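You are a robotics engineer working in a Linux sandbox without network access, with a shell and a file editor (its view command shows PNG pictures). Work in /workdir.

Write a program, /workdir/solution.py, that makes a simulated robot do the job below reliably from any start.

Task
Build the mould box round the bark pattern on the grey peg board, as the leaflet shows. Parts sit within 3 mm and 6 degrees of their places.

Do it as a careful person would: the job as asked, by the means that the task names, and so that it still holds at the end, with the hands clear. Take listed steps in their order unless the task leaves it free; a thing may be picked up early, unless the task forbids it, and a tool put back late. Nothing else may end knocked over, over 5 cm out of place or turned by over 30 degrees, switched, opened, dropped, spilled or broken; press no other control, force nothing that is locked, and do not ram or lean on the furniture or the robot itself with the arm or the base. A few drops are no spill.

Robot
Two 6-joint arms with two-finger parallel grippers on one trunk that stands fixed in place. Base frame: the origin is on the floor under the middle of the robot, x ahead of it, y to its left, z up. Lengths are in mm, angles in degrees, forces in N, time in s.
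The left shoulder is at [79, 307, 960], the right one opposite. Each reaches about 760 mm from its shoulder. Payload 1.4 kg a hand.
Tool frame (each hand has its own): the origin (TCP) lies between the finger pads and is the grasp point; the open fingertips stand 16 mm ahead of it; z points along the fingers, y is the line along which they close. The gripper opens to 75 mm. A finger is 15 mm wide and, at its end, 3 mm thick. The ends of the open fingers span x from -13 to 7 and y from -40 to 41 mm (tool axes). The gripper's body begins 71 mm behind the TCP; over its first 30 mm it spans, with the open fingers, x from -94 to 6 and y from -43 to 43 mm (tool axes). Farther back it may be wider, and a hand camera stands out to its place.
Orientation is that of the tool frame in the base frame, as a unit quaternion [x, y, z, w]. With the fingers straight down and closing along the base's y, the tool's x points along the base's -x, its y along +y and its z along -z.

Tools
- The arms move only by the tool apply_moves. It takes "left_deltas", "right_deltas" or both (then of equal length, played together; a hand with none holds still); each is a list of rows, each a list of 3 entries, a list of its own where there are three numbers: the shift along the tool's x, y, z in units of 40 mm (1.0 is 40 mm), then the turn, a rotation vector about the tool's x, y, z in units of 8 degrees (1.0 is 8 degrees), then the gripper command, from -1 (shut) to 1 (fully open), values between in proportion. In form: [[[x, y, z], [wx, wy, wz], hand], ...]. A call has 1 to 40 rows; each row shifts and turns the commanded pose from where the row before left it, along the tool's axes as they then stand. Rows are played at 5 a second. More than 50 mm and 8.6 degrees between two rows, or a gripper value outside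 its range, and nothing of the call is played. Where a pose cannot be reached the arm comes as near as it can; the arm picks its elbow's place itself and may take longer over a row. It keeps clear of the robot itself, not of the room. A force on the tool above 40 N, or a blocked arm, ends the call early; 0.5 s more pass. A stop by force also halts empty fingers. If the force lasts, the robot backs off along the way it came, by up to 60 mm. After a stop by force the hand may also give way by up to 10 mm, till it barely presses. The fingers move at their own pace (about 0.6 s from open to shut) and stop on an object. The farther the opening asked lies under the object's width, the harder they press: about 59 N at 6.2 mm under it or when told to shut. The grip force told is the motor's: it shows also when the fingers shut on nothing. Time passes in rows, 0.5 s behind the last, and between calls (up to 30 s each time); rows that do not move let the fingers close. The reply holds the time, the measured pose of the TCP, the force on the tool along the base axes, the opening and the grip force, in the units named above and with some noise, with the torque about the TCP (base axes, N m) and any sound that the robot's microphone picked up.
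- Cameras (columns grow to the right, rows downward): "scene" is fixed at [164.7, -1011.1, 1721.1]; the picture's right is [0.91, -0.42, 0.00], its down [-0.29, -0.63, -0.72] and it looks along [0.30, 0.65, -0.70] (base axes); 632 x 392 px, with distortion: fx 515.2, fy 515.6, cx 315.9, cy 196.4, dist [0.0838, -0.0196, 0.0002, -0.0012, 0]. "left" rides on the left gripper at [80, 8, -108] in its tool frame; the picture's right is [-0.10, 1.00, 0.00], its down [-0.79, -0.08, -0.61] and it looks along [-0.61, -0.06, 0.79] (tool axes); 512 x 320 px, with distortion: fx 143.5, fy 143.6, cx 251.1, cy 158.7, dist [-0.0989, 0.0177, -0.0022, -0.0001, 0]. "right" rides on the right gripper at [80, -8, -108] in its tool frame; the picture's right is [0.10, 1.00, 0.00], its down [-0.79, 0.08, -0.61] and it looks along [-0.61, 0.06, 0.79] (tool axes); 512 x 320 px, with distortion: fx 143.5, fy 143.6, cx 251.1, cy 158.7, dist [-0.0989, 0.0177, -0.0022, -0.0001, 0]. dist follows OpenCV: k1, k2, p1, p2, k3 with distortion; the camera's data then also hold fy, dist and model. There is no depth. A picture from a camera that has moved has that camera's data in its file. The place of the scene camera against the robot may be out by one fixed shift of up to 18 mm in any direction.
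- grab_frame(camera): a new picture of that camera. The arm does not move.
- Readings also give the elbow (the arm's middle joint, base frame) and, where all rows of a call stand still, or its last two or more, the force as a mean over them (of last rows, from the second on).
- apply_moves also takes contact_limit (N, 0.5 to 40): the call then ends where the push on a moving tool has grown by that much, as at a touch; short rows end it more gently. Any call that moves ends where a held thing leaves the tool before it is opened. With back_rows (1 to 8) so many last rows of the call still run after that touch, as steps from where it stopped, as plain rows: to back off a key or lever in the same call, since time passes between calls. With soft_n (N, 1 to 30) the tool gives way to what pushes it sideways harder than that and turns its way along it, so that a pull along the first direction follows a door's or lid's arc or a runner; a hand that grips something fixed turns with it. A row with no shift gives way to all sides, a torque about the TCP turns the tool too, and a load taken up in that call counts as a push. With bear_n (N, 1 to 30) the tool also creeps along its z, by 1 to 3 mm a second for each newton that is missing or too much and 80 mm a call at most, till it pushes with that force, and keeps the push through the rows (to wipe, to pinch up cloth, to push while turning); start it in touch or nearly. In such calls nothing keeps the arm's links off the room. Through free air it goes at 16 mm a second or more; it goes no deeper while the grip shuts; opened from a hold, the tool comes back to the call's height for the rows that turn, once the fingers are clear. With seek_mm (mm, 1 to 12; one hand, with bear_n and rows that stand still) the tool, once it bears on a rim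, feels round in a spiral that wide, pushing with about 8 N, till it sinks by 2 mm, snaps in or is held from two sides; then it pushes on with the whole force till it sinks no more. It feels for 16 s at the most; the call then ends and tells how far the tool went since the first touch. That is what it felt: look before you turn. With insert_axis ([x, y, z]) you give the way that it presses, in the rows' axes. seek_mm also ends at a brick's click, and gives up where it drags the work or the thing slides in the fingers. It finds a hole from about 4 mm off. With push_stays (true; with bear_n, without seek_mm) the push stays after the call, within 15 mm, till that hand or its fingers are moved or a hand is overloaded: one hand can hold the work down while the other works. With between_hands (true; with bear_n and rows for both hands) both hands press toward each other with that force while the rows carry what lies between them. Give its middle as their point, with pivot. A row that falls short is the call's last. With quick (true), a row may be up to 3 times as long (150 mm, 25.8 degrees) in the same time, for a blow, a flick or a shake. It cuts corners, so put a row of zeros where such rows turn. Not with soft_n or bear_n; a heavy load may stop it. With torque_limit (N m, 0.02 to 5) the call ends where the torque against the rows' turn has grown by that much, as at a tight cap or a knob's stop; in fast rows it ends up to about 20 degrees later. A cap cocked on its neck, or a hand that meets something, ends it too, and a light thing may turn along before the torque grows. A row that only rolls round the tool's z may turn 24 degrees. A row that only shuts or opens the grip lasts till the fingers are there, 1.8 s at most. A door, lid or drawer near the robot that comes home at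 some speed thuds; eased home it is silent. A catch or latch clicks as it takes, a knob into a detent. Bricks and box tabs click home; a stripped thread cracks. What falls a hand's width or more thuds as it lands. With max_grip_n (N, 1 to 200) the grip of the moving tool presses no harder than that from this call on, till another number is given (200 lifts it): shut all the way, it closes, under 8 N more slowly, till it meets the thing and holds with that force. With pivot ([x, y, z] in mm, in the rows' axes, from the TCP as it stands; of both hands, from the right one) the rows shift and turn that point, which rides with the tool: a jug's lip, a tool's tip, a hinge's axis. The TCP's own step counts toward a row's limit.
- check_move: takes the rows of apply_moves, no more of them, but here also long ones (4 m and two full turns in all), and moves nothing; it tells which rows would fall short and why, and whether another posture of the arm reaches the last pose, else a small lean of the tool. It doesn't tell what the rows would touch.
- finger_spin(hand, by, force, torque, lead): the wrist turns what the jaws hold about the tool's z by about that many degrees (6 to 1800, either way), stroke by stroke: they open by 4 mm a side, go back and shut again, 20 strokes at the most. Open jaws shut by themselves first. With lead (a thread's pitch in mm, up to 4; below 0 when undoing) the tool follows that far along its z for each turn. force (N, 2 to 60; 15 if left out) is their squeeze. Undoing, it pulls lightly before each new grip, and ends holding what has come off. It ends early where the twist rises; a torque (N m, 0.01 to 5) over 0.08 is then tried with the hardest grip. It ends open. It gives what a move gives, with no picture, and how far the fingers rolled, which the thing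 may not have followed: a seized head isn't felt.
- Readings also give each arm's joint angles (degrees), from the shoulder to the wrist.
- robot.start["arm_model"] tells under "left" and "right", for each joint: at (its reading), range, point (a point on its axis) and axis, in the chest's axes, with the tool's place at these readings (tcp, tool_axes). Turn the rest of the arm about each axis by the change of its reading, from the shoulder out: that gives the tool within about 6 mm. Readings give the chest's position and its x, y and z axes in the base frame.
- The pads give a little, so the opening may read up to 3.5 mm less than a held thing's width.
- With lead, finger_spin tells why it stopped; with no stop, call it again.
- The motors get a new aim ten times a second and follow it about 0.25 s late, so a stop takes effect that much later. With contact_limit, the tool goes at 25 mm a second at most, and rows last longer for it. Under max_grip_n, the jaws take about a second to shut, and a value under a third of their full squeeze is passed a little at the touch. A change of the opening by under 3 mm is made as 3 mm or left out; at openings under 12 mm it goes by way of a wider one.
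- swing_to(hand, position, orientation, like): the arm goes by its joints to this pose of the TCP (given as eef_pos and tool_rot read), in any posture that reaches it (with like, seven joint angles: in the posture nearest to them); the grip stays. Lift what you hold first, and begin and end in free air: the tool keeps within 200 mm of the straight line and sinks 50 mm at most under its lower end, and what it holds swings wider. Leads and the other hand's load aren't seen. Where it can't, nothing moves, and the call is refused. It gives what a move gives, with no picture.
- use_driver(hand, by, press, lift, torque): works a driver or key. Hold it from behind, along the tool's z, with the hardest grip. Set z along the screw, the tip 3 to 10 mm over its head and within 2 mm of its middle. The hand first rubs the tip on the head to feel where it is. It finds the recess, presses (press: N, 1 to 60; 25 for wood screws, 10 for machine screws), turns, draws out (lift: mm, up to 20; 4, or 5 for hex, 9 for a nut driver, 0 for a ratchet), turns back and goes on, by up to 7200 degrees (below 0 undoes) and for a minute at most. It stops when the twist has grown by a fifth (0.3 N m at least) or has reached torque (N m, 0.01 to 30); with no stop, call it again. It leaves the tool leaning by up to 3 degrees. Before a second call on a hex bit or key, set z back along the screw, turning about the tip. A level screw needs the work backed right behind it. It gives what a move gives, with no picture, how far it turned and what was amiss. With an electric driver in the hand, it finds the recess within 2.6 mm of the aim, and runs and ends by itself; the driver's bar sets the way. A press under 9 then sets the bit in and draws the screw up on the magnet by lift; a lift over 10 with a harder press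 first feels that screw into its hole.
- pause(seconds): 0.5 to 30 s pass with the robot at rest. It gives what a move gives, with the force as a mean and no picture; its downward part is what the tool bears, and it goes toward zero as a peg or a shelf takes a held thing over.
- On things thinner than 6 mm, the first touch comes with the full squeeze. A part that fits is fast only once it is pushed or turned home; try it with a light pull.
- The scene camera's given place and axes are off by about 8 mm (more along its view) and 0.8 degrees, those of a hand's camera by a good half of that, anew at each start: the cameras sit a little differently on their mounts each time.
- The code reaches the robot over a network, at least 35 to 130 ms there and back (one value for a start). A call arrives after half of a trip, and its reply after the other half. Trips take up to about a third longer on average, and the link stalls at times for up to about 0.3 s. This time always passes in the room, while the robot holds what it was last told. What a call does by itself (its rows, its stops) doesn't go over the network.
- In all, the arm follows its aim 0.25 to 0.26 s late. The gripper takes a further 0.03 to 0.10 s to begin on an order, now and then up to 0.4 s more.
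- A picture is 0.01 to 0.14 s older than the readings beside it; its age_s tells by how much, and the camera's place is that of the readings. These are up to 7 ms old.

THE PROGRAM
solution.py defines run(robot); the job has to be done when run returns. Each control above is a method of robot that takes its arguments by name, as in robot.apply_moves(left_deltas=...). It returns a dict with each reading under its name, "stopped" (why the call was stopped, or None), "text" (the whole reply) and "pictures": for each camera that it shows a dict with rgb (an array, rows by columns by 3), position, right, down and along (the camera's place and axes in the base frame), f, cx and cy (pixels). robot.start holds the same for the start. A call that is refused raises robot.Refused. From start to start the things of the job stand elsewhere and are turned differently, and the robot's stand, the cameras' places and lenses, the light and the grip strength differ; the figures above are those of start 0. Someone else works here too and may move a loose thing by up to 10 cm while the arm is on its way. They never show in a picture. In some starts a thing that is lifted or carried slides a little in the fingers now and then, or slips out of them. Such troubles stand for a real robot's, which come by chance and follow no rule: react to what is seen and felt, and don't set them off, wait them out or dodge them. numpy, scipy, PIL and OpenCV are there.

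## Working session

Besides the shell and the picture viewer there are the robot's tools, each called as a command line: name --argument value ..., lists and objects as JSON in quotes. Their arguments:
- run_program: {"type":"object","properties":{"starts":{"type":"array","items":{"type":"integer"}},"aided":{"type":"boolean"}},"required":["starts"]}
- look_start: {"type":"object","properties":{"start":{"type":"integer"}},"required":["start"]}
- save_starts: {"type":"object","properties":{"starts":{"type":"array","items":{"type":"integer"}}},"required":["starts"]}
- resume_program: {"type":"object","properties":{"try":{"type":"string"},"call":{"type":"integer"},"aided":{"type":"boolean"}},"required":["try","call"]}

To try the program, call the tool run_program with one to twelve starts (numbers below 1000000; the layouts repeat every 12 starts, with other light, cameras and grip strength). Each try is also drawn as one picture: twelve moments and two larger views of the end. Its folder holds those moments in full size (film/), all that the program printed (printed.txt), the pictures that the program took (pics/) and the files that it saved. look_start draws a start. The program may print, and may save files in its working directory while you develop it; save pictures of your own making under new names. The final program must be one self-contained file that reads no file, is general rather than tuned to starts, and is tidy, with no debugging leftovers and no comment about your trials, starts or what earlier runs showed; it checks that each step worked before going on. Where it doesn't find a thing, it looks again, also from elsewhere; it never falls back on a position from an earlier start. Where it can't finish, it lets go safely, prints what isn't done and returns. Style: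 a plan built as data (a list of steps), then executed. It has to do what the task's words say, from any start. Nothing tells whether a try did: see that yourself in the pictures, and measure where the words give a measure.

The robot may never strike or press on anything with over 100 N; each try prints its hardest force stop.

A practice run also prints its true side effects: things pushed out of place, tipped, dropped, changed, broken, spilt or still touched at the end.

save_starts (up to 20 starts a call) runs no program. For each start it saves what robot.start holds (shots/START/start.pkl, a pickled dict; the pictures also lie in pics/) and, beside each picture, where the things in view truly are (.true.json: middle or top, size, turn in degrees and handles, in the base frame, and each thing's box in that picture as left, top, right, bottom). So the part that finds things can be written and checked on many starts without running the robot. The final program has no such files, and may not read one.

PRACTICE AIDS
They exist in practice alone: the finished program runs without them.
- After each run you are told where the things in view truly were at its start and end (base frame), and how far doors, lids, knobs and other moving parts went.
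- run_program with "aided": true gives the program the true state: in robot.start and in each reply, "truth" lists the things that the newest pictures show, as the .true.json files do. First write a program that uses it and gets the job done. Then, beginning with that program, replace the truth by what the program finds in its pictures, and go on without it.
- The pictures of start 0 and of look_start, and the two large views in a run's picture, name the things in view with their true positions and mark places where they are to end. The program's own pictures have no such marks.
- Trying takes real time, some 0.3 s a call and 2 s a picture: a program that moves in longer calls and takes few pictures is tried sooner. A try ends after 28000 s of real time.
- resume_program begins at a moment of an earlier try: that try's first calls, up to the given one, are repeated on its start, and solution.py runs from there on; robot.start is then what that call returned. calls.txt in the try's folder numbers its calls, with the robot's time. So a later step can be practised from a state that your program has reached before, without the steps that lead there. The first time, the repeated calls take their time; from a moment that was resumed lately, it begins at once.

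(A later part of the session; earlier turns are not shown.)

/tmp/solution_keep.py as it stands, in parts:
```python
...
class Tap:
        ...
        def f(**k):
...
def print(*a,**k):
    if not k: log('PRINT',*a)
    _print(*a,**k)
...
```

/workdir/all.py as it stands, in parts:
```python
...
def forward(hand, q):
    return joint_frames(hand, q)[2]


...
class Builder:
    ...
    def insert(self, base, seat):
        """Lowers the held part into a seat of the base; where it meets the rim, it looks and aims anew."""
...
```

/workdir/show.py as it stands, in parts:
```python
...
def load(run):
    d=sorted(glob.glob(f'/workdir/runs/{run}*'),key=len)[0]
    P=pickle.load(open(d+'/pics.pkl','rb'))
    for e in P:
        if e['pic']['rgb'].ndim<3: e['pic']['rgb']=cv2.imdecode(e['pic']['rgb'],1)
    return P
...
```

View /workdir/v/a.png

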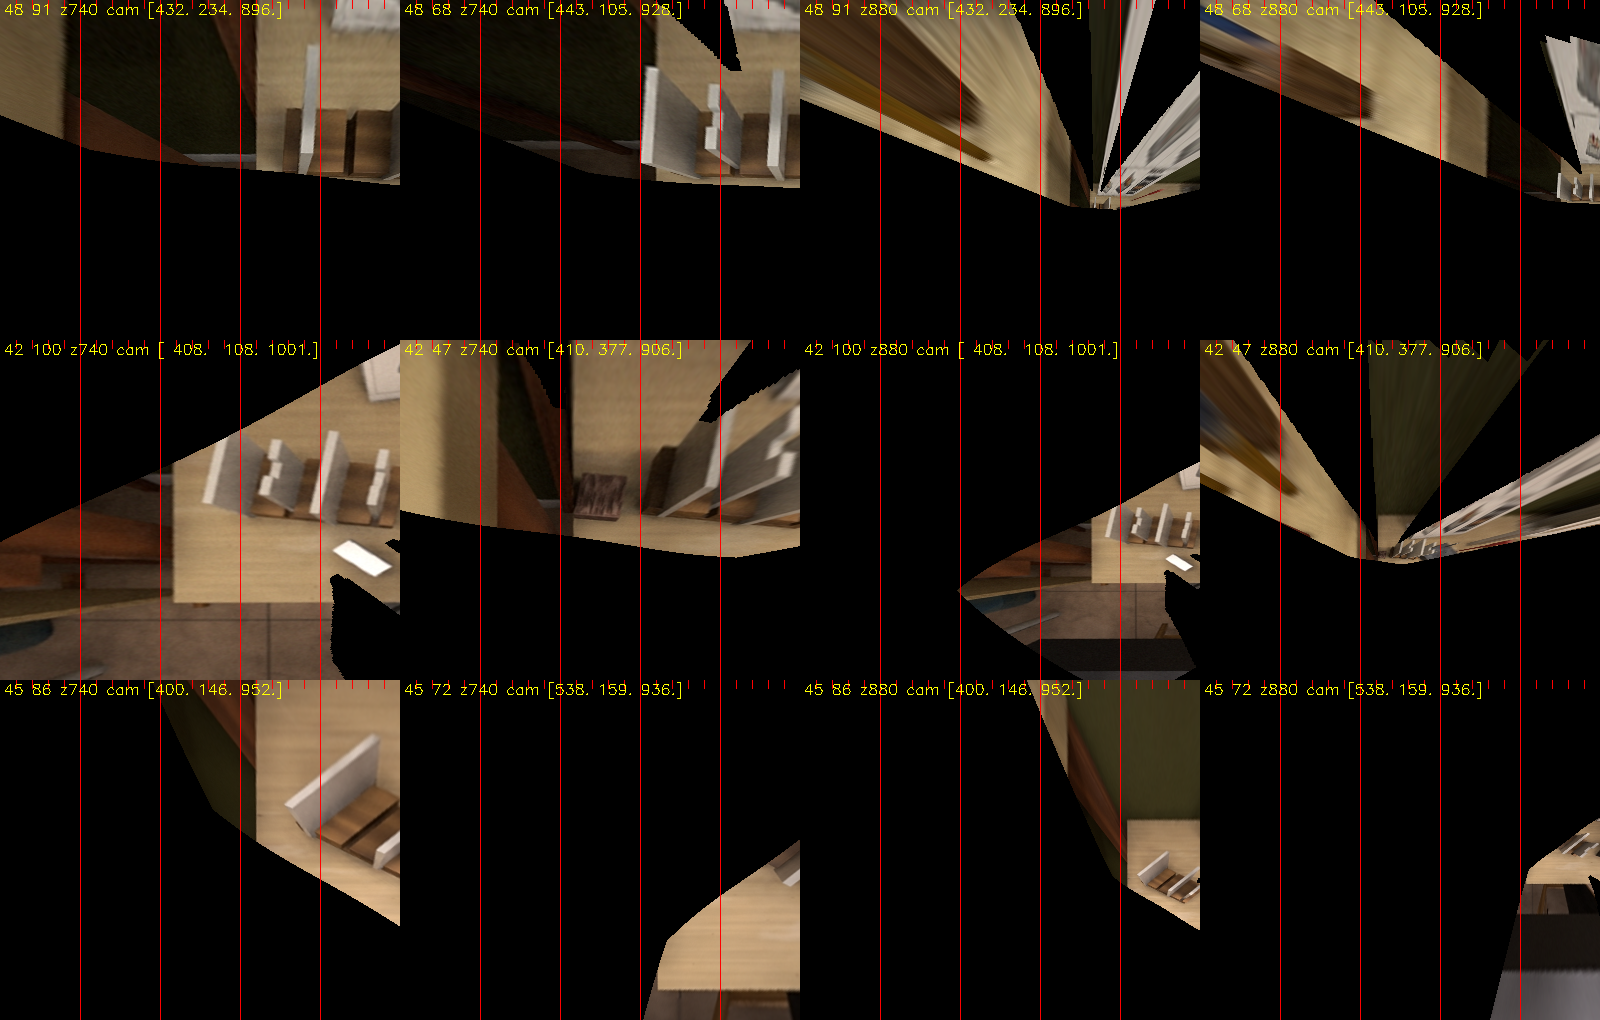

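```bash
cd /workdir && export OMP_NUM_THREADS=1 OPENBLAS_NUM_THREADS=1; sed -n 172,192p runs/022_start38/debug.txt | cut -c1-200; grep -n -B3 "not where" runs/022_start4/debug.txt | cut -c1-200; python3 - <<'E'
import sys;sys.path.insert(0,'/workdir')
from show import *
for run in ('022_start38','022_start4','022_start16','022_start48'):
  P=load(run)
  for i,e in enumerate(P):
    if e['joints'][1]>72 or e['joints'][2]<35: print(run[-2:],i,e['h'][0],e['joints'].round(),e['lag'].round(1),forward(e['h'],e['joints'])[:3,3].round(),e['load'],[round(f[1],2) for f in e.get('fits',[]) if f[0]=='board'])
E
```

```text
[308 398s] PICK post9 left [ 441.5 -217.   740.6] yaw 78 tilt 0 pitch 55>55 tcp [ 0.  0. 57.] cost 8.9 -> [549.6 120.2 762.6] yaw -170 tilt 0 seat
[317 423s]   pic 75 l post9:0.74   
[320 425s]   pic 76 l post9:0.71   
[322 428s]   settled [-0.8 -0.3 -0.7] rot [-0.1  0.4  0.3] 
[323 430s]   hold 29.7 [ 0.2 -0.7 -0.2  0.2 -0.1 -0.4]
[326 432s]   pic 77 l post9:0.72  inhand [-0.  -0.2 -0.3  0.3 -0.1 -0.5] err [ 2.5 -2.3  0.9] tilt 1/2
[331 444s]   watch (array([ 563.4, -108.4,  874.6]), '274')
[334 445s]   pic 78 l board0:0.85,0.79 post9:0.73,0.67  inhand [-0.4 -0.1 -0.7  0.3 -0.3 -0.7] err [-0.1  0.4  2.3] tilt 1/1
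[338 451s]   pic 80 l board0:0.85,0.81 post9:0.71,0.73  inhand [-0.3 -0.1 -0.7  0.3 -0.2 -0.7] err [0.6 0.6 0.8] tilt 1/1
[340 454s]   settled [-0.1 -0.3 -0.6] rot [0.2 0.  0.1] 
[341 456s]   pressed [ 0.7  0.  -0.4] lag [-0.3  0.1  0.4 -1.8 -0.8 -0.4] F [-0.1, -0.2, 1.6] open 29.7
[342 457s]   pressed [ 0.3 -0.6  9.5] lag [-0.1  1.5  0.2 -2.2 -0.3 -0.5] F [-3.3, 1.4, 7.2] open 29.4
[348 462s]   pic 82 l board0:0.94,0.87 post9:0.67,0.66   
[348 462s]   SEATED post9 [-0.4  0.2  0.5  0.2  0.1  0.3]
[348 462s] PICK post12 right [ 690.4 -116.   741.3] yaw -29 tilt 0 pitch 65>65 tcp [ 0.  -5.4 59.5] cost 13.1 -> [411.4  97.2 762.9] yaw -80 tilt 0 seat
[355 478s]   SWING STRAINED [ 0.  -1.7  2.5 -2.8 -0.7 -0.2]
[357 479s]   pic 84 r *board0:0.20 *post12:0.25 *post9:0.48 *post11:0.25   
[357 479s] PRINT Trying again: the post is not where it was.
[362 491s]   pic 85 r   
[366 495s]   pic 86 r   
[370 501s]   pic 87 r   
122-[175 225s] PICK post10 right [468.4  -5.9 738.2] yaw 67 tilt 0 pitch 20>20 tcp [ 0.  0. 36.] cost 2.6 -> [ 410.1 -330.2  737.3] yaw -8 tilt 0 stage
123-[180 233s]   pic 44 r board0:0.79 post10:0.46   
124-[183 236s]   pic 45 r board0:0.79 *post10:0.28   
125:[183 236s] PRINT Trying again: the post is not where it was.
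--
136-[196 254s] PICK post10 right [468.6  -6.  737. ] yaw 68 tilt 0 pitch 20>20 tcp [ 0.  0. 36.] cost 2.6 -> [ 410.  -330.1  737.2] yaw -7 tilt 0 stage
137-[200 268s]   pic 49 r board0:0.79 post10:0.51   
138-[203 271s]   pic 50 r board0:0.78 *post10:0.34   
139:[203 271s] PRINT Trying again: the post is not where it was.
--
150-[216 289s] PICK post10 right [468.3  -6.1 737.2] yaw 67 tilt 0 pitch 20>20 tcp [ 0.  0. 36.] cost 3.0 -> [ 410.1 -360.   737.1] yaw -8 tilt 0 stage
151-[220 303s]   pic 54 r board0:0.79 post10:0.48   
152-[223 306s]   pic 55 r board0:0.79 *post10:0.30   
153:[223 306s] PRINT Trying again: the post is not where it was.
--
164-[236 324s] PICK post10 right [468.6  -5.7 737.2] yaw 67 tilt 0 pitch 20>20 tcp [ 0.  0. 36.] cost 3.0 -> [ 410.1 -360.   737.1] yaw -8 tilt 0 stage
165-[240 337s]   pic 59 r board0:0.79 post10:0.47   
166-[243 340s]   pic 60 r board0:0.78 *post10:0.34   
167:[243 340s] PRINT Trying again: the post is not where it was.
38 84 r [  6.  74.  26.  31. -49. -31.] [-0.  -1.8  2.2 -1.8 -0.7 -0.2] [ 696. -118.  888.] None [np.float64(0.2)]
38 85 r [21. 63. 34. 61.  5. 70.] [ 0.2 -0.2 -1.8  1.5  0.5  0.6] [590. -62. 879.] None [np.float64(0.79)]
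t4 74 l [-31.  68.  30.  62. -32. -56.] [-0.1 -0.2  0.2 -0.9 -0.   0.6] [578.  53. 853.] pattern [np.float64(0.71)]
t4 76 l [-31.  72.  38.  52. -32. -55.] [ 0.2  0.8 -1.  -0.2 -0.7  0.1] [580.  55. 784.] pattern [np.float64(0.5)]
t4 78 l [-31.  72.  32.  57. -33. -56.] [-0.1 -1.1 -0.6  0.4 -0.  -0.2] [582.  55. 812.] None [np.float64(0.6)]
t4 80 r [ -1.  66.  34.  55. -28. -44.] [ 0.2  0.2  0.7 -0.4 -0.4 -0.3] [ 643. -261.  856.] None [np.float64(0.79)]
t4 89 r [ -4.  73.  26.  23. -34. -21.] [ 0.1  0.2  0.9 -1.  -0.2 -0. ] [ 752. -272.  904.] None [np.float64(0.75)]
t4 90 r [ -4.  78.  29.  17. -34. -21.] [ 0.3  0.7  1.1 -1.1  0.4 -0. ] [ 754. -267.  844.] None [np.float64(0.85)]
t4 91 r [ -4.  79.  29.  19. -34. -21.] [-0.1 -1.9  0.6 -1.5 -0.2  0.1] [ 747. -270.  829.] post [np.float64(0.83)]
t4 112 l [-10.  63.  33.  57.  30.  41.] [ 0.1 -0.2  0.  -0.9  1.1  0.2] [620. 141. 889.] post [np.float64(0.66)]
t4 128 l [-13.  70.  28.  34.  39.  27.] [ 0.1 -0.2  0.4 -1.9 -0.1 -0.5] [674.  60. 905.] post [np.float64(0.71)]
t4 130 l [-14.  72.  41.  18.  40.  26.] [-0.3  0.   0.7 -2.   0.8 -0.4] [676.  54. 832.] post [np.float64(0.79)]
t4 132 l [-14.  73.  40.  16.  40.  26.] [ 0.2  0.3 -0.1 -1.5 -0.2 -0.1] [684.  52. 832.] post [np.float64(0.78)]
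t4 134 l [-14.  72.  40.  18.  40.  27.] [ 0.1 -1.6  0.9  0.8 -0.1  0.2] [676.  54. 831.] post [np.float64(0.78)]
t4 157 l [-12.  67.  27.  48.  36.  34.] [-0.1  1.  -0.8  0.6  0.6  0.3] [652.  96. 911.] notched wall [np.float64(0.61)]
t4 175 r [28. 68. 29. 45. -3. -1.] [-0.1 -0.5 -0.8 -0.4  0.4  0.4] [610.   6. 870.] long wall [np.float64(0.9)]
t4 181 r [22. 65. 34. 46. 13. 20.] [-0.1  1.  -1.3  0.9  0.6  0.4] [636. -93. 868.] None [np.float64(0.76)]
t4 218 l [-29.  63.  29.  73.  -4. -69.] [-0.2  0.5 -1.7  0.9 -0.5 -0.6] [528.   7. 895.] None [np.float64(0.71)]
16 54 l [-31.  65.  35.  60. -32. -56.] [-0.   0.  -0.3 -0.6  0.2  0.6] [578.  57. 856.] pattern [np.float64(0.81)]
16 77 r [ -4.  72.  27.  22. -33. -21.] [-0.   0.4  0.3 -0.6 -0.7 -0.1] [ 754. -271.  910.] None [np.float64(0.81)]
16 78 r [ -4.  77.  31.  16. -34. -21.] [ 0.1  0.7 -0.6 -0.2 -0.5 -0.3] [ 752. -267.  837.] None [np.float64(0.84)]
16 79 r [ -4.  79.  33.  16. -33. -22.] [ 0.1 -1.8 -0.8 -0.7 -0.2 -0.1] [ 742. -267.  804.] post [np.float64(0.84)]
16 96 l [-9. 64. 30. 59. 31. 42.] [-0.  -0.2  1.2 -1.5  0.8  0.3] [624. 145. 896.] post [np.float64(0.74)]
16 112 l [-13.  70.  27.  35.  40.  27.] [ 0.2  0.1  0.1 -1.3  0.4 -0.2] [674.  60. 908.] post [np.float64(0.82)]
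16 141 l [-12.  67.  27.  49.  36.  35.] [-0.1  0.5 -0.1 -0.3  0.7  0.4] [649.  99. 910.] notched wall [np.float64(0.76)]
16 150 l [-24.  60.  31.  72. -21. -51.] [-0.   0.5 -0.6 -0.1 -0.6 -0.3] [562. 105. 907.] long wall [np.float64(0.78)]
16 161 r [29. 67. 33. 41. -3. -1.] [-0.2  0.8 -0.8 -0.2 -0.3  0.4] [612.  13. 871.] long wall [np.float64(0.87)]
16 178 l [-40.  68.  35.  24.  18.  11.] [-0.   0.7 -0.2 -0.1  0.6  0.3] [ 556. -167.  887.] None []
16 196 l [-18.  63.  30.  73.  10.  71.] [ 0.3  0.9 -0.3  0.4  0.5  0.6] [586. 143. 885.] None [np.float64(0.87)]
16 197 l [-23.  63.  28.  79.   3.   1.] [-0.3  0.4  0.1 -0.2 -0.4 -0.4] [514.  95. 888.] None [np.float64(0.81)]
16 198 l [-29.  62.  30.  72.  -4. -69.] [-0.3 -1.   0.3 -0.2 -0.6 -0.3] [528.   9. 893.] None [np.float64(0.85)]
48 44 r [ 0. 73. 40. 33. 25. 29.] [-0.2 -2.  -0.9 -0.1  0.2  0. ] [ 683. -347.  786.] post []
48 60 r [-10.  73.  27.  18.  -2.  -1.] [-0.4  1.1 -0.5 -0.6  0.1  0.5] [ 764. -422.  896.] None []
48 61 r [-10.  78.  35.   7.  -2.  -1.] [-0.2  0.8  0.2 -0.8  0.3  0.6] [ 762. -425.  819.] None []
48 62 r [-10.  85.  24.  16.  -1.  -1.] [ 0.1 -2.7  0.5 -1.7  0.1 -0.2] [ 756. -419.  791.] post []
48 82 r [41. 67. 32. 45. 28. 34.] [ 0.2  0.8 -0.6 -0.9  0.5  0.2] [563.  68. 871.] None [np.float64(0.9)]
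48 107 l [-36.  66.  34.  30.  41.  29.] [-0.1  0.4 -0.3 -0.3  0.8  0.3] [ 533. -159.  920.] long wall [np.float64(0.91)]
48 130 r [  3.  69.  29.  41. -10. -11.] [-0.3  0.1  0.9 -1.6  0.3  0.5] [ 698. -242.  869.] None []
48 132 r [  4.  75.  27.  42.  -9. -11.] [ 0.2 -0.2 -0.9  0.4  0.2  0.1] [ 692. -238.  823.] sprue pin [np.float64(0.85)]
```

```bash
cd /workdir && wc -l src/* && cat build.sh && cat ev.sh && ls runs | tail -20
```

```text
   184 src/a_geometry.py
   227 src/b_shapes.py
   227 src/c_vision.py
   216 src/d_world.py
   175 src/e_arm.py
   183 src/f_eyes.py
   353 src/g_planning.py
   173 src/h_finding.py
    81 src/i_traffic.py
   388 src/j_job.py
  2207 total
#!/bin/bash
# usage: build.sh [extra files]
cd /workdir; cat src/*.py "$@" > solution.py; python3 -c "import ast;ast.parse(open('solution.py').read())"; wc -l solution.py
#!/bin/bash
# events of a run
grep -n "PICK\|SEATED\|PRINT\|ONWARD\|votes\|STRAIN\|REFUSED\|!!\|BERTH\|cands\|ADOPT\| truth " runs/$1*/debug.txt | awk -F'[[ ]' '$2>50 || /BERTH|PICK/' | cut -c1-${2:-175}
017_start2
017_start6
017_start7
017_start9
018_start2
019_start37
019_start39
019_start41
019_start43
019_start44
019_start46
019_start47
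020_start1
021_start4
022_start16
022_start38
022_start4
022_start42
022_start45
022_start48
```

```bash
cd /workdir && cat src/a_geometry.py src/b_shapes.py
```

```text
"""Builds the mould box of the leaflet on the peg board.

The hand cameras find the parts and fit edge models to them.  Every fit feeds one Kalman
filter that holds the poses of the parts and the errors of both arms, so the arms are
calibrated while they work.  Lengths are in mm and angles in degrees.
"""
from copy import copy
from dataclasses import dataclass, replace
from functools import cache
from itertools import product

import cv2
import numpy as np
from scipy.optimize import linear_sum_assignment
from scipy.spatial.transform import Rotation

# ---------------------------------------------------------------------------- poses

DEG = np.pi / 180
UP = np.array([0.0, 0.0, 1.0])
EYE = np.eye(4)


class Failure(Exception):
    """An action did not have the result it should have."""


def rx(angle):
    c, s = np.cos(angle * DEG), np.sin(angle * DEG)
    return np.array([[1, 0, 0], [0, c, -s], [0, s, c]])


def ry(angle):
    c, s = np.cos(angle * DEG), np.sin(angle * DEG)
    return np.array([[c, 0, s], [0, 1, 0], [-s, 0, c]])


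def rz(angle):
    c, s = np.cos(angle * DEG), np.sin(angle * DEG)
    return np.array([[c, -s, 0], [s, c, 0], [0, 0, 1]])


def pose(place=(0, 0, 0), turn=None):
    T = np.eye(4)
    T[:3, 3] = place
    if turn is not None:
        T[:3, :3] = turn
    return T


def inv(T):
    return pose(-T[:3, :3].T @ T[:3, 3], T[:3, :3].T)


def apply(T, points):
    return np.asarray(points, float) @ T[:3, :3].T + T[:3, 3]


def shifted(T, shift):
    """T moved along the axes of the frame it is given in."""
    return pose(T[:3, 3] + shift, T[:3, :3])


def raised(T, height):
    return shifted(T, height * UP)


def twist(v):
    """The pose for a shift v[:3] and a rotation vector v[3:]."""
    return pose(v[:3], cv2.Rodrigues(np.asarray(v[3:], float) * DEG)[0])


def untwist(T):
    return np.r_[T[:3, 3], Rotation.from_matrix(T[:3, :3]).as_rotvec() / DEG]


def adjoint(T):
    """Maps a small twist in T's own frame to the frame T is given in."""
    A = np.zeros((6, 6))
    A[:3, :3] = A[3:, 3:] = T[:3, :3]
    A[:3, 3:] = np.cross(T[:3, 3], T[:3, :3].T).T * DEG
    return A


def between(A, B, part):
    return A @ twist(untwist(inv(A) @ B) * part)


def norm(v):
    return np.linalg.norm(v, axis=-1)


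def unit(v):
    return v / (norm(v)[..., None] + 1e-12)


def wrapped(angle, period=360):
    return (angle + period / 2) % period - period / 2


def heading(v):
    return np.arctan2(v[..., 1], v[..., 0]) / DEG


def angle_between(a, b):
    return np.arccos(np.clip(unit(a) @ unit(b), -1, 1)) / DEG


def upright(T):
    return T[2, 2] > 0.8


def downward(yaw, pitch):
    """Tool axes for fingers that point down and lean by pitch toward the heading yaw."""
    return rz(yaw) @ ry(180 - pitch)


# ----------------------------------------------------------------------- kinematics

SIDE = {"right": -1, "left": 1}
UPPER_ARM, FOREARM, WRIST, SHOULDER_OUT, ELBOW_ZERO = 264.0, 252.24, 74.0, 20.0, 13.765
WRIST_TO_TCP = np.array([44.0, 0.0, 166.3])
JOINT_LOW = np.array([-140, -85, 14, -86, -84, -116])
JOINT_HIGH = np.array([140, 115, 170, 86, 84, 116])


def shoulder(hand):
    return np.array([60.0, 300.0 * SIDE[hand], 960.0])


def joint_frames(hand, q):
    """A point on each joint's axis, the axes, and the tool's pose."""
    base, turret = shoulder(hand), rz(q[0])
    upper = base + SHOULDER_OUT * turret[:, 0]
    elbow = upper + UPPER_ARM * turret @ ry(q[1])[:, 2]
    fore = elbow + FOREARM * turret @ ry(q[1] + q[2] - ELBOW_ZERO)[:, 2]
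    link = turret @ ry(q[1] + q[2] + q[3])
    wrist = fore + WRIST * link[:, 2]
    R = link @ rx(q[4]) @ rz(q[5])
    points = np.array([base, upper, elbow, fore, wrist, wrist])
    axes = np.array([UP, turret[:, 1], turret[:, 1], turret[:, 1], link[:, 0], R[:, 2]])
    return points, axes, pose(wrist + R @ WRIST_TO_TCP, R)


def forward(hand, q):
    return joint_frames(hand, q)[2]


def inverse(hand, T):
    """Joint angles for one or many tool poses, and the reach that is left over."""
    R = T[..., :3, :3]
    wrist = T[..., :3, 3] - R @ WRIST_TO_TCP - shoulder(hand)
    turret = heading(wrist)
    c, s = np.cos(turret * DEG)[..., None], np.sin(turret * DEG)[..., None]
    out, across = c * R[..., 0, :] + s * R[..., 1, :], c * R[..., 1, :] - s * R[..., 0, :]
    link = np.arctan2(out[..., 2], R[..., 2, 2]) % (2 * np.pi)
    r = norm(wrist[..., :2]) - SHOULDER_OUT - WRIST * np.sin(link)
    z = wrist[..., 2] - WRIST * np.cos(link)
    span = np.hypot(r, z)
    bend = np.arccos(np.clip((span ** 2 - UPPER_ARM ** 2 - FOREARM ** 2) / (2 * UPPER_ARM * FOREARM), -1, 1))
    upper = np.arctan2(r, z) - np.arctan2(FOREARM * np.sin(bend), UPPER_ARM + FOREARM * np.cos(bend))
    elbow = bend + ELBOW_ZERO * DEG
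    q = np.stack([turret * DEG, upper, elbow, link - upper - elbow, np.arcsin(np.clip(-across[..., 2], -1, 1)),
                  np.arctan2(across[..., 0], across[..., 1])], -1) / DEG
    return q, UPPER_ARM + FOREARM - span


def gravity_torques(points, axes, tool):
    R = tool[:3, :3]
    masses = np.array([1.3, 1.0, 0.45, 0.45, 0.35, 0.55])
    places = np.array([(points[1] + points[2]) / 2, (points[2] + points[3]) / 2, points[3], points[4],
                       points[4] + 30 * R[:, 2], points[4] + R @ [8, 0, 85]])
    carried = np.array([2, 3, 3, 4, 5, 6])[None] > np.arange(6)[:, None]
    levers = ((places[None] - points[:, None]) * (carried * masses)[..., None]).sum(1)
    return (np.cross(levers, -9.81e-3 * UP) * axes).sum(1)


def camera_mount(hand):
    s = SIDE[hand]
    u, _, vt = np.linalg.svd(np.array([[-0.0975 * s, 0.9952, 0], [-0.7865, -0.077 * s, -0.6128],
                                       [-0.6098, -0.0597 * s, 0.7903]]).T)
    return pose([79.85, 7.85 * s, -107.85], u @ vt)


# --------------------------------------------------------------------------- shapes

CONVEX, CONCAVE, SMOOTH, DRAWN = range(4)


def rect(length, width, x=0.0, y=0.0):
    return np.array([[-1, -1], [1, -1], [1, 1], [-1, 1]]) * [length / 2, width / 2] + [x, y]


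def circle(diameter, x=0.0, y=0.0, corners=16):
    a = np.arange(corners) * 2 * np.pi / corners
    return np.c_[np.cos(a), np.sin(a)] * diameter / 2 / np.sqrt(np.sinc(2 / corners)) + [x, y]


def prism(outline, z0, z1, trust=(1, 1, 1), smooth=False, frame=EYE):
    """Edges (start, end, two face normals, kind, trust); trust is for top, sides and foot."""
    P = np.array(outline, float)
    Q = np.roll(P, -1, 0)
    normals = unit(np.c_[(Q - P)[:, 1], (P - Q)[:, 0], np.zeros(len(P))])
    edges = []
    for i, n in enumerate(normals):
        kind = SMOOTH if smooth else CONCAVE if np.cross(normals[i - 1], n)[2] < 0 else CONVEX
        edges += [(np.r_[P[i], z1], np.r_[Q[i], z1], UP, n, CONVEX, trust[0]),
                  (np.r_[P[i], z0], np.r_[P[i], z1], normals[i - 1], n, kind, trust[1]),
                  (np.r_[P[i], z0], np.r_[Q[i], z0], -UP, n, CONVEX, trust[2])]
    R = frame[:3, :3]
    return [(apply(frame, a), apply(frame, b), R @ m, R @ n, k, t) for a, b, m, n, k, t in edges if t]


def spindle(profile):
    """The flanks of a round body, from (diameter, height) pairs that go upward, and the rim of its foot."""
    edges = []
    for (d0, z0), (d1, z1) in zip(profile, profile[1:]):
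        low, high = np.c_[circle(d0), np.full(16, z0)], np.c_[circle(d1), np.full(16, z1)]
        normals = unit(np.cross(np.roll(low, -1, 0) - low, high - low))
        edges += [(low[i], high[i], normals[i - 1], normals[i], SMOOTH, 1) for i in range(16)]
        edges += [(low[i - 2], low[i], -UP, normals[i - 1], CONVEX, 1.5) for i in range(0, 16, 2) if z0 == profile[0][1]]
    return edges


def drawn(outline, z, trust=1.0, frame=EYE):
    """The edges of a mark on a face that looks along the frame's z."""
    P, out = apply(frame, np.c_[outline, np.full(len(outline), z)]), frame[:3, 2]
    return [(a, b, out, np.cross(unit(b - a), out), DRAWN, trust) for a, b in zip(P, np.roll(P, -1, 0))]


def box(length, width, z0, z1, x=0.0, y=0.0):
    return [[x - length / 2, y - width / 2, z0], [x + length / 2, y + width / 2, z1]]


class Shape:
    """Edges for the fit, boxes that stand for the body, and one box for its bulk."""

    def __init__(self, edges, boxes, bulk=None):
        self.start, self.end, self.face, self.other, self.kind, self.trust = map(np.array, zip(*edges))
        self.boxes = np.array(boxes, float)
        self.low, self.high = self.boxes[:, 0].min(0), self.boxes[:, 1].max(0)
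        self.middle, self.bulk = (self.low + self.high) / 2, np.array(bulk or [self.low, self.high], float)
        self.corners = np.array(list(product(*zip(self.low, self.high))))
        self.skin = np.concatenate([box_points(b, 9) for b in self.boxes])

    def resting(self, turn):
        """The pose in which it lies, turned so, on the origin; and its size then."""
        low, high = np.sort(list(product(*self.bulk.T)) @ turn.T, 0)[[0, -1]]
        return pose(-np.r_[(low + high)[:2] / 2, low[2]], turn), np.round(high - low, 1)


def joined(shapes_and_poses):
    """One shape from several that stand square to each other."""
    edges, boxes = [], []
    for shape, T in shapes_and_poses:
        R = T[:3, :3]
        edges += zip(apply(T, shape.start), apply(T, shape.end), shape.face @ R.T, shape.other @ R.T, shape.kind, shape.trust)
        boxes += list(np.sort(apply(pose(T[:3, 3], rz(90 * round(heading(R[:, 0]) / 90))), shape.boxes), 1))
    return Shape(edges, boxes)


def box_points(limits, step):
    """Points on the faces of a box."""
    lines = [np.linspace(a, b, int(np.ceil((b - a) / step)) + 1) for a, b in zip(*limits)]
    P = np.stack(np.meshgrid(*lines), -1).reshape(-1, 3)
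    return P[(np.isclose(P, limits[0]) | np.isclose(P, limits[1])).any(1)]


def distance(points, T, boxes):
    """How far each point lies outside the boxes of a shape at T."""
    local = apply(inv(T), points)[:, None]
    outside = np.maximum(boxes[:, 0] - local, local - boxes[:, 1])
    return (norm(np.maximum(outside, 0)) + np.minimum(outside.max(-1), 0)).min(1)


BOARD_TOP, NOTCH_BOTTOM, LUG, PIN_NECK = 22.0, 54.0, 6.0, 51.0
PEGS = [(-70, -50), (70, -50), (70, 50), (-70, 50)]
SPRUE_HOLE, VENT_HOLE = -22.0, 24.0


def board_shape():
    edges, boxes = prism(rect(210, 169.6), 3.6, BOARD_TOP, (1, 1, 0.5)), [box(210, 170, 3.6, BOARD_TOP)]
    for x, y in PEGS:
        edges += prism(rect(9.5, 9.5, x, y), BOARD_TOP, 43.6, (0.4, 0.6, 0.3))
        boxes.append(box(10, 10, BOARD_TOP, 44, x, y))
    return Shape(edges, boxes, box(210, 170, 0, BOARD_TOP))


def post_shape():
    """The grooves open toward +x and +y."""
    outline = [(-12.6, -15), (15, -15), (15, -5), (8, -5), (8, 5), (15, 5), (15, 15), (5, 15), (5, 8), (-5, 8),
               (-5, 15), (-15, 15), (-15, -12.6)]
    boxes = [[[-14.5, -14.5, 0], [8, 8, 66]], [[-12, -15, 0], [15, -5, 66]], [[-15, -12, 0], [-5, 15, 66]],
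             [[5, 5, 0], [15, 15, 66]]]
    socket = drawn(rect(11, 11), 0, 2.0, pose(turn=rx(180)))
    return Shape(prism(outline, 0, 66, (1, 0.6, 0.4)) + socket, boxes)


def notched_wall_shape():
    n, z = 12.6, NOTCH_BOTTOM
    outline = [(-41, 0), (41, 0), (41, 62), (n, 62), (n, z), (-n, z), (-n, 62), (-41, 62)]
    boxes = [box(82, 9, 0, z), [[-41, -4.5, z - 1], [-n, 4.5, 62]], [[n, -4.5, z - 1], [41, 4.5, 62]]]
    return Shape(prism(outline, -4.5, 4.5, frame=pose(turn=rx(90))), boxes)


def bridge_shape():
    edges = prism(rect(164, 24), LUG, 20, (1, 1, 0.6)) + drawn(circle(20.8, SPRUE_HOLE), 20)
    edges += drawn(circle(12.3, SPRUE_HOLE), 20, 1.5) + drawn(circle(6.4, VENT_HOLE), 20, 1.5)
    return Shape(edges, [box(164, 24, LUG, 20), box(6, 20, 0, LUG, -79), box(6, 20, 0, LUG, 79)])


def pin_shape(head, shaft):
    edges = prism(circle(head), PIN_NECK, 68, smooth=True)
    edges += spindle([(0.55 * shaft, 0.3), (0.84 * shaft, 6), (shaft, 13), (shaft, PIN_NECK)])
    boxes = [box(head * 0.7, head * 0.7, PIN_NECK, 68), box(shaft * 0.7, shaft * 0.7, 0, PIN_NECK + 1)]
    return Shape(edges, boxes, box(head * 0.85, head * 0.85, 0, 68))


def plain_shape(length, width, height):
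    return Shape(prism(rect(length, width), 0, height, (1, 1, 0.6)), [box(length, width, 0, height)])


SHAPES = {"board": board_shape(), "pattern": plain_shape(76, 52, 13.4), "post": post_shape(),
          "long wall": plain_shape(122, 9, 62), "notched wall": notched_wall_shape(), "bridge": bridge_shape(),
          "sprue pin": pin_shape(21.3, 11.2), "vent pin": pin_shape(13.5, 5.5),
          "pin block": plain_shape(120, 50, 36), "rack": plain_shape(194, 110, 19.5)}

SIDES = rx(0), rx(90), ry(90), ry(-90), rx(-90), rx(180)


@dataclass
class Looks:
    """How many there are of a kind; lightness, blueness and redness of its upper face, with their deviations;
    the least turn about z that leaves it looking the same; the sides it may lie on; its height in its holder."""
    count: int
    colour: tuple
    deviation: tuple
    turn: int
    sides: tuple = SIDES[:1]
    holder: float = 0.0

    def match(self, colour):
        light = np.maximum(colour[..., 0], 0.05)
        off = np.stack([np.log(light / self.colour[0]), colour[..., 1] / light - self.colour[1],
                        colour[..., 2] / light - self.colour[2]], -1) / self.deviation
        return 1 / (1 + (norm(off) / 2) ** 4)


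LOOKS = {
    "board": Looks(1, (0.62, 0.48, 0), (0.2, 0.07, 0.05), 180),
    "long wall": Looks(2, (1.42, 0.35, 0), (0.17, 0.07, 0.05), 180, SIDES[:3], 6),
    "notched wall": Looks(2, (1.42, 0.35, 0), (0.17, 0.07, 0.05), 180, SIDES, 6),
    "rack": Looks(1, (0.48, -0.3, 0.17), (0.3, 0.1, 0.05), 180),
    "pattern": Looks(1, (0.63, 0.02, 0.25), (0.25, 0.08, 0.06), 180),
    "pin block": Looks(1, (0.71, -0.36, 0.18), (0.17, 0.08, 0.04), 180),
    "bridge": Looks(1, (1.02, -0.25, 0.09), (0.15, 0.07, 0.04), 360, SIDES[:2] + SIDES[4:]),
    "post": Looks(4, (0.85, 0.35, 0), (0.55, 0.09, 0.05), 360, SIDES),
    "sprue pin": Looks(1, (0.6, -0.85, 1.4), (0.4, 0.3, 0.4), 15, SIDES),
    "vent pin": Looks(1, (0.95, -0.68, -0.25), (0.35, 0.2, 0.09), 15, SIDES, 5),
}


@cache
def rests(kind):
    """A kind's poses on each of its sides, centred over the origin, grouped by the size they then have."""
    sizes, known = {}, set()
    for side, quarter in product(LOOKS[kind].sides, (0, 90, 180, 270)):
        T, size = SHAPES[kind].resting(rz(quarter) @ side)
        look = min(tuple(np.rint(9 * T[:3, :3] @ rz(angle)).ravel()) for angle in range(0, 360, LOOKS[kind].turn))
        if size[0] >= size[1] and look not in known:
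            known.add(look)
            sizes.setdefault(tuple(size), []).append(T)
    return list(sizes.items())


@cache
def twins(kind):
    """The poses, in a kind's own frame, in which it fills the same room but looks different; its own comes first."""
    poses = rests(kind)[0][1]
    return [inv(poses[0]) @ T for T in poses]


# A finger's outline as its camera sees it: tool x, distance outward from the pad, tool z.
FINGER_INNER = np.array([[-4.0, 0.3, 16.3], [-12.2, 0.2, 7.6], [-17.5, 0.4, 2.0], [-22.8, 0.8, -3.6],
                         [-30.8, 1.5, -11.7], [-38.2, 2.0, -20.6], [-42.5, 2.2, -26.8]])
FINGER_OUTER = np.array([[6.8, 2.6, 15.5], [6.9, 3.7, 7.2], [6.9, 4.9, -0.3], [7.0, 7.4, -10.7], [7.0, 9.0, -17.3],
                         [7.1, 12.9, -26.0], [7.1, 16.2, -34.0], [7.2, 21.1, -45.3], [7.3, 23.0, -53.3], [7.3, 24.2, -60.0]])


def finger_outlines(opening):
    return [[(line + [0, opening / 2, 0]) * [1, side, 1] for line in (FINGER_INNER, FINGER_OUTER)]
            for side in (-1, 1)]


def hand_boxes(opening):
    """Boxes that stand for a hand in another camera's way."""
    fingers = [box(8 - front, 2 * thick + opening, z0, z1, (front + 8) / 2)
               for front, thick, z0, z1 in ((-14, 5, 5, 18), (-26, 8, -8, 5), (-44, 14, -28, -8), (-80, 25, -71, -28))]
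    return np.array(fingers + [box(104, 100, -210, -71, -44), box(60, 60, -150, -90, 80)])


def fingers_shape(opening):
    """The outline of both fingers, in the tool's frame."""
    toward, edges = unit(np.array([1.0, 0, -1])), []
    for side, (inner, outer) in zip((-1, 1), finger_outlines(opening)):
        for line, out in ((inner, -side), (outer[:-1], side)):
            edges += [(a, b, toward, np.array([0, out, 0]), DRAWN, 1) for a, b in zip(line, line[1:])]
        edges.append((inner[0], outer[0], toward, UP, DRAWN, 1))
    return Shape(edges, [box(1, 1, 900, 901)])
```

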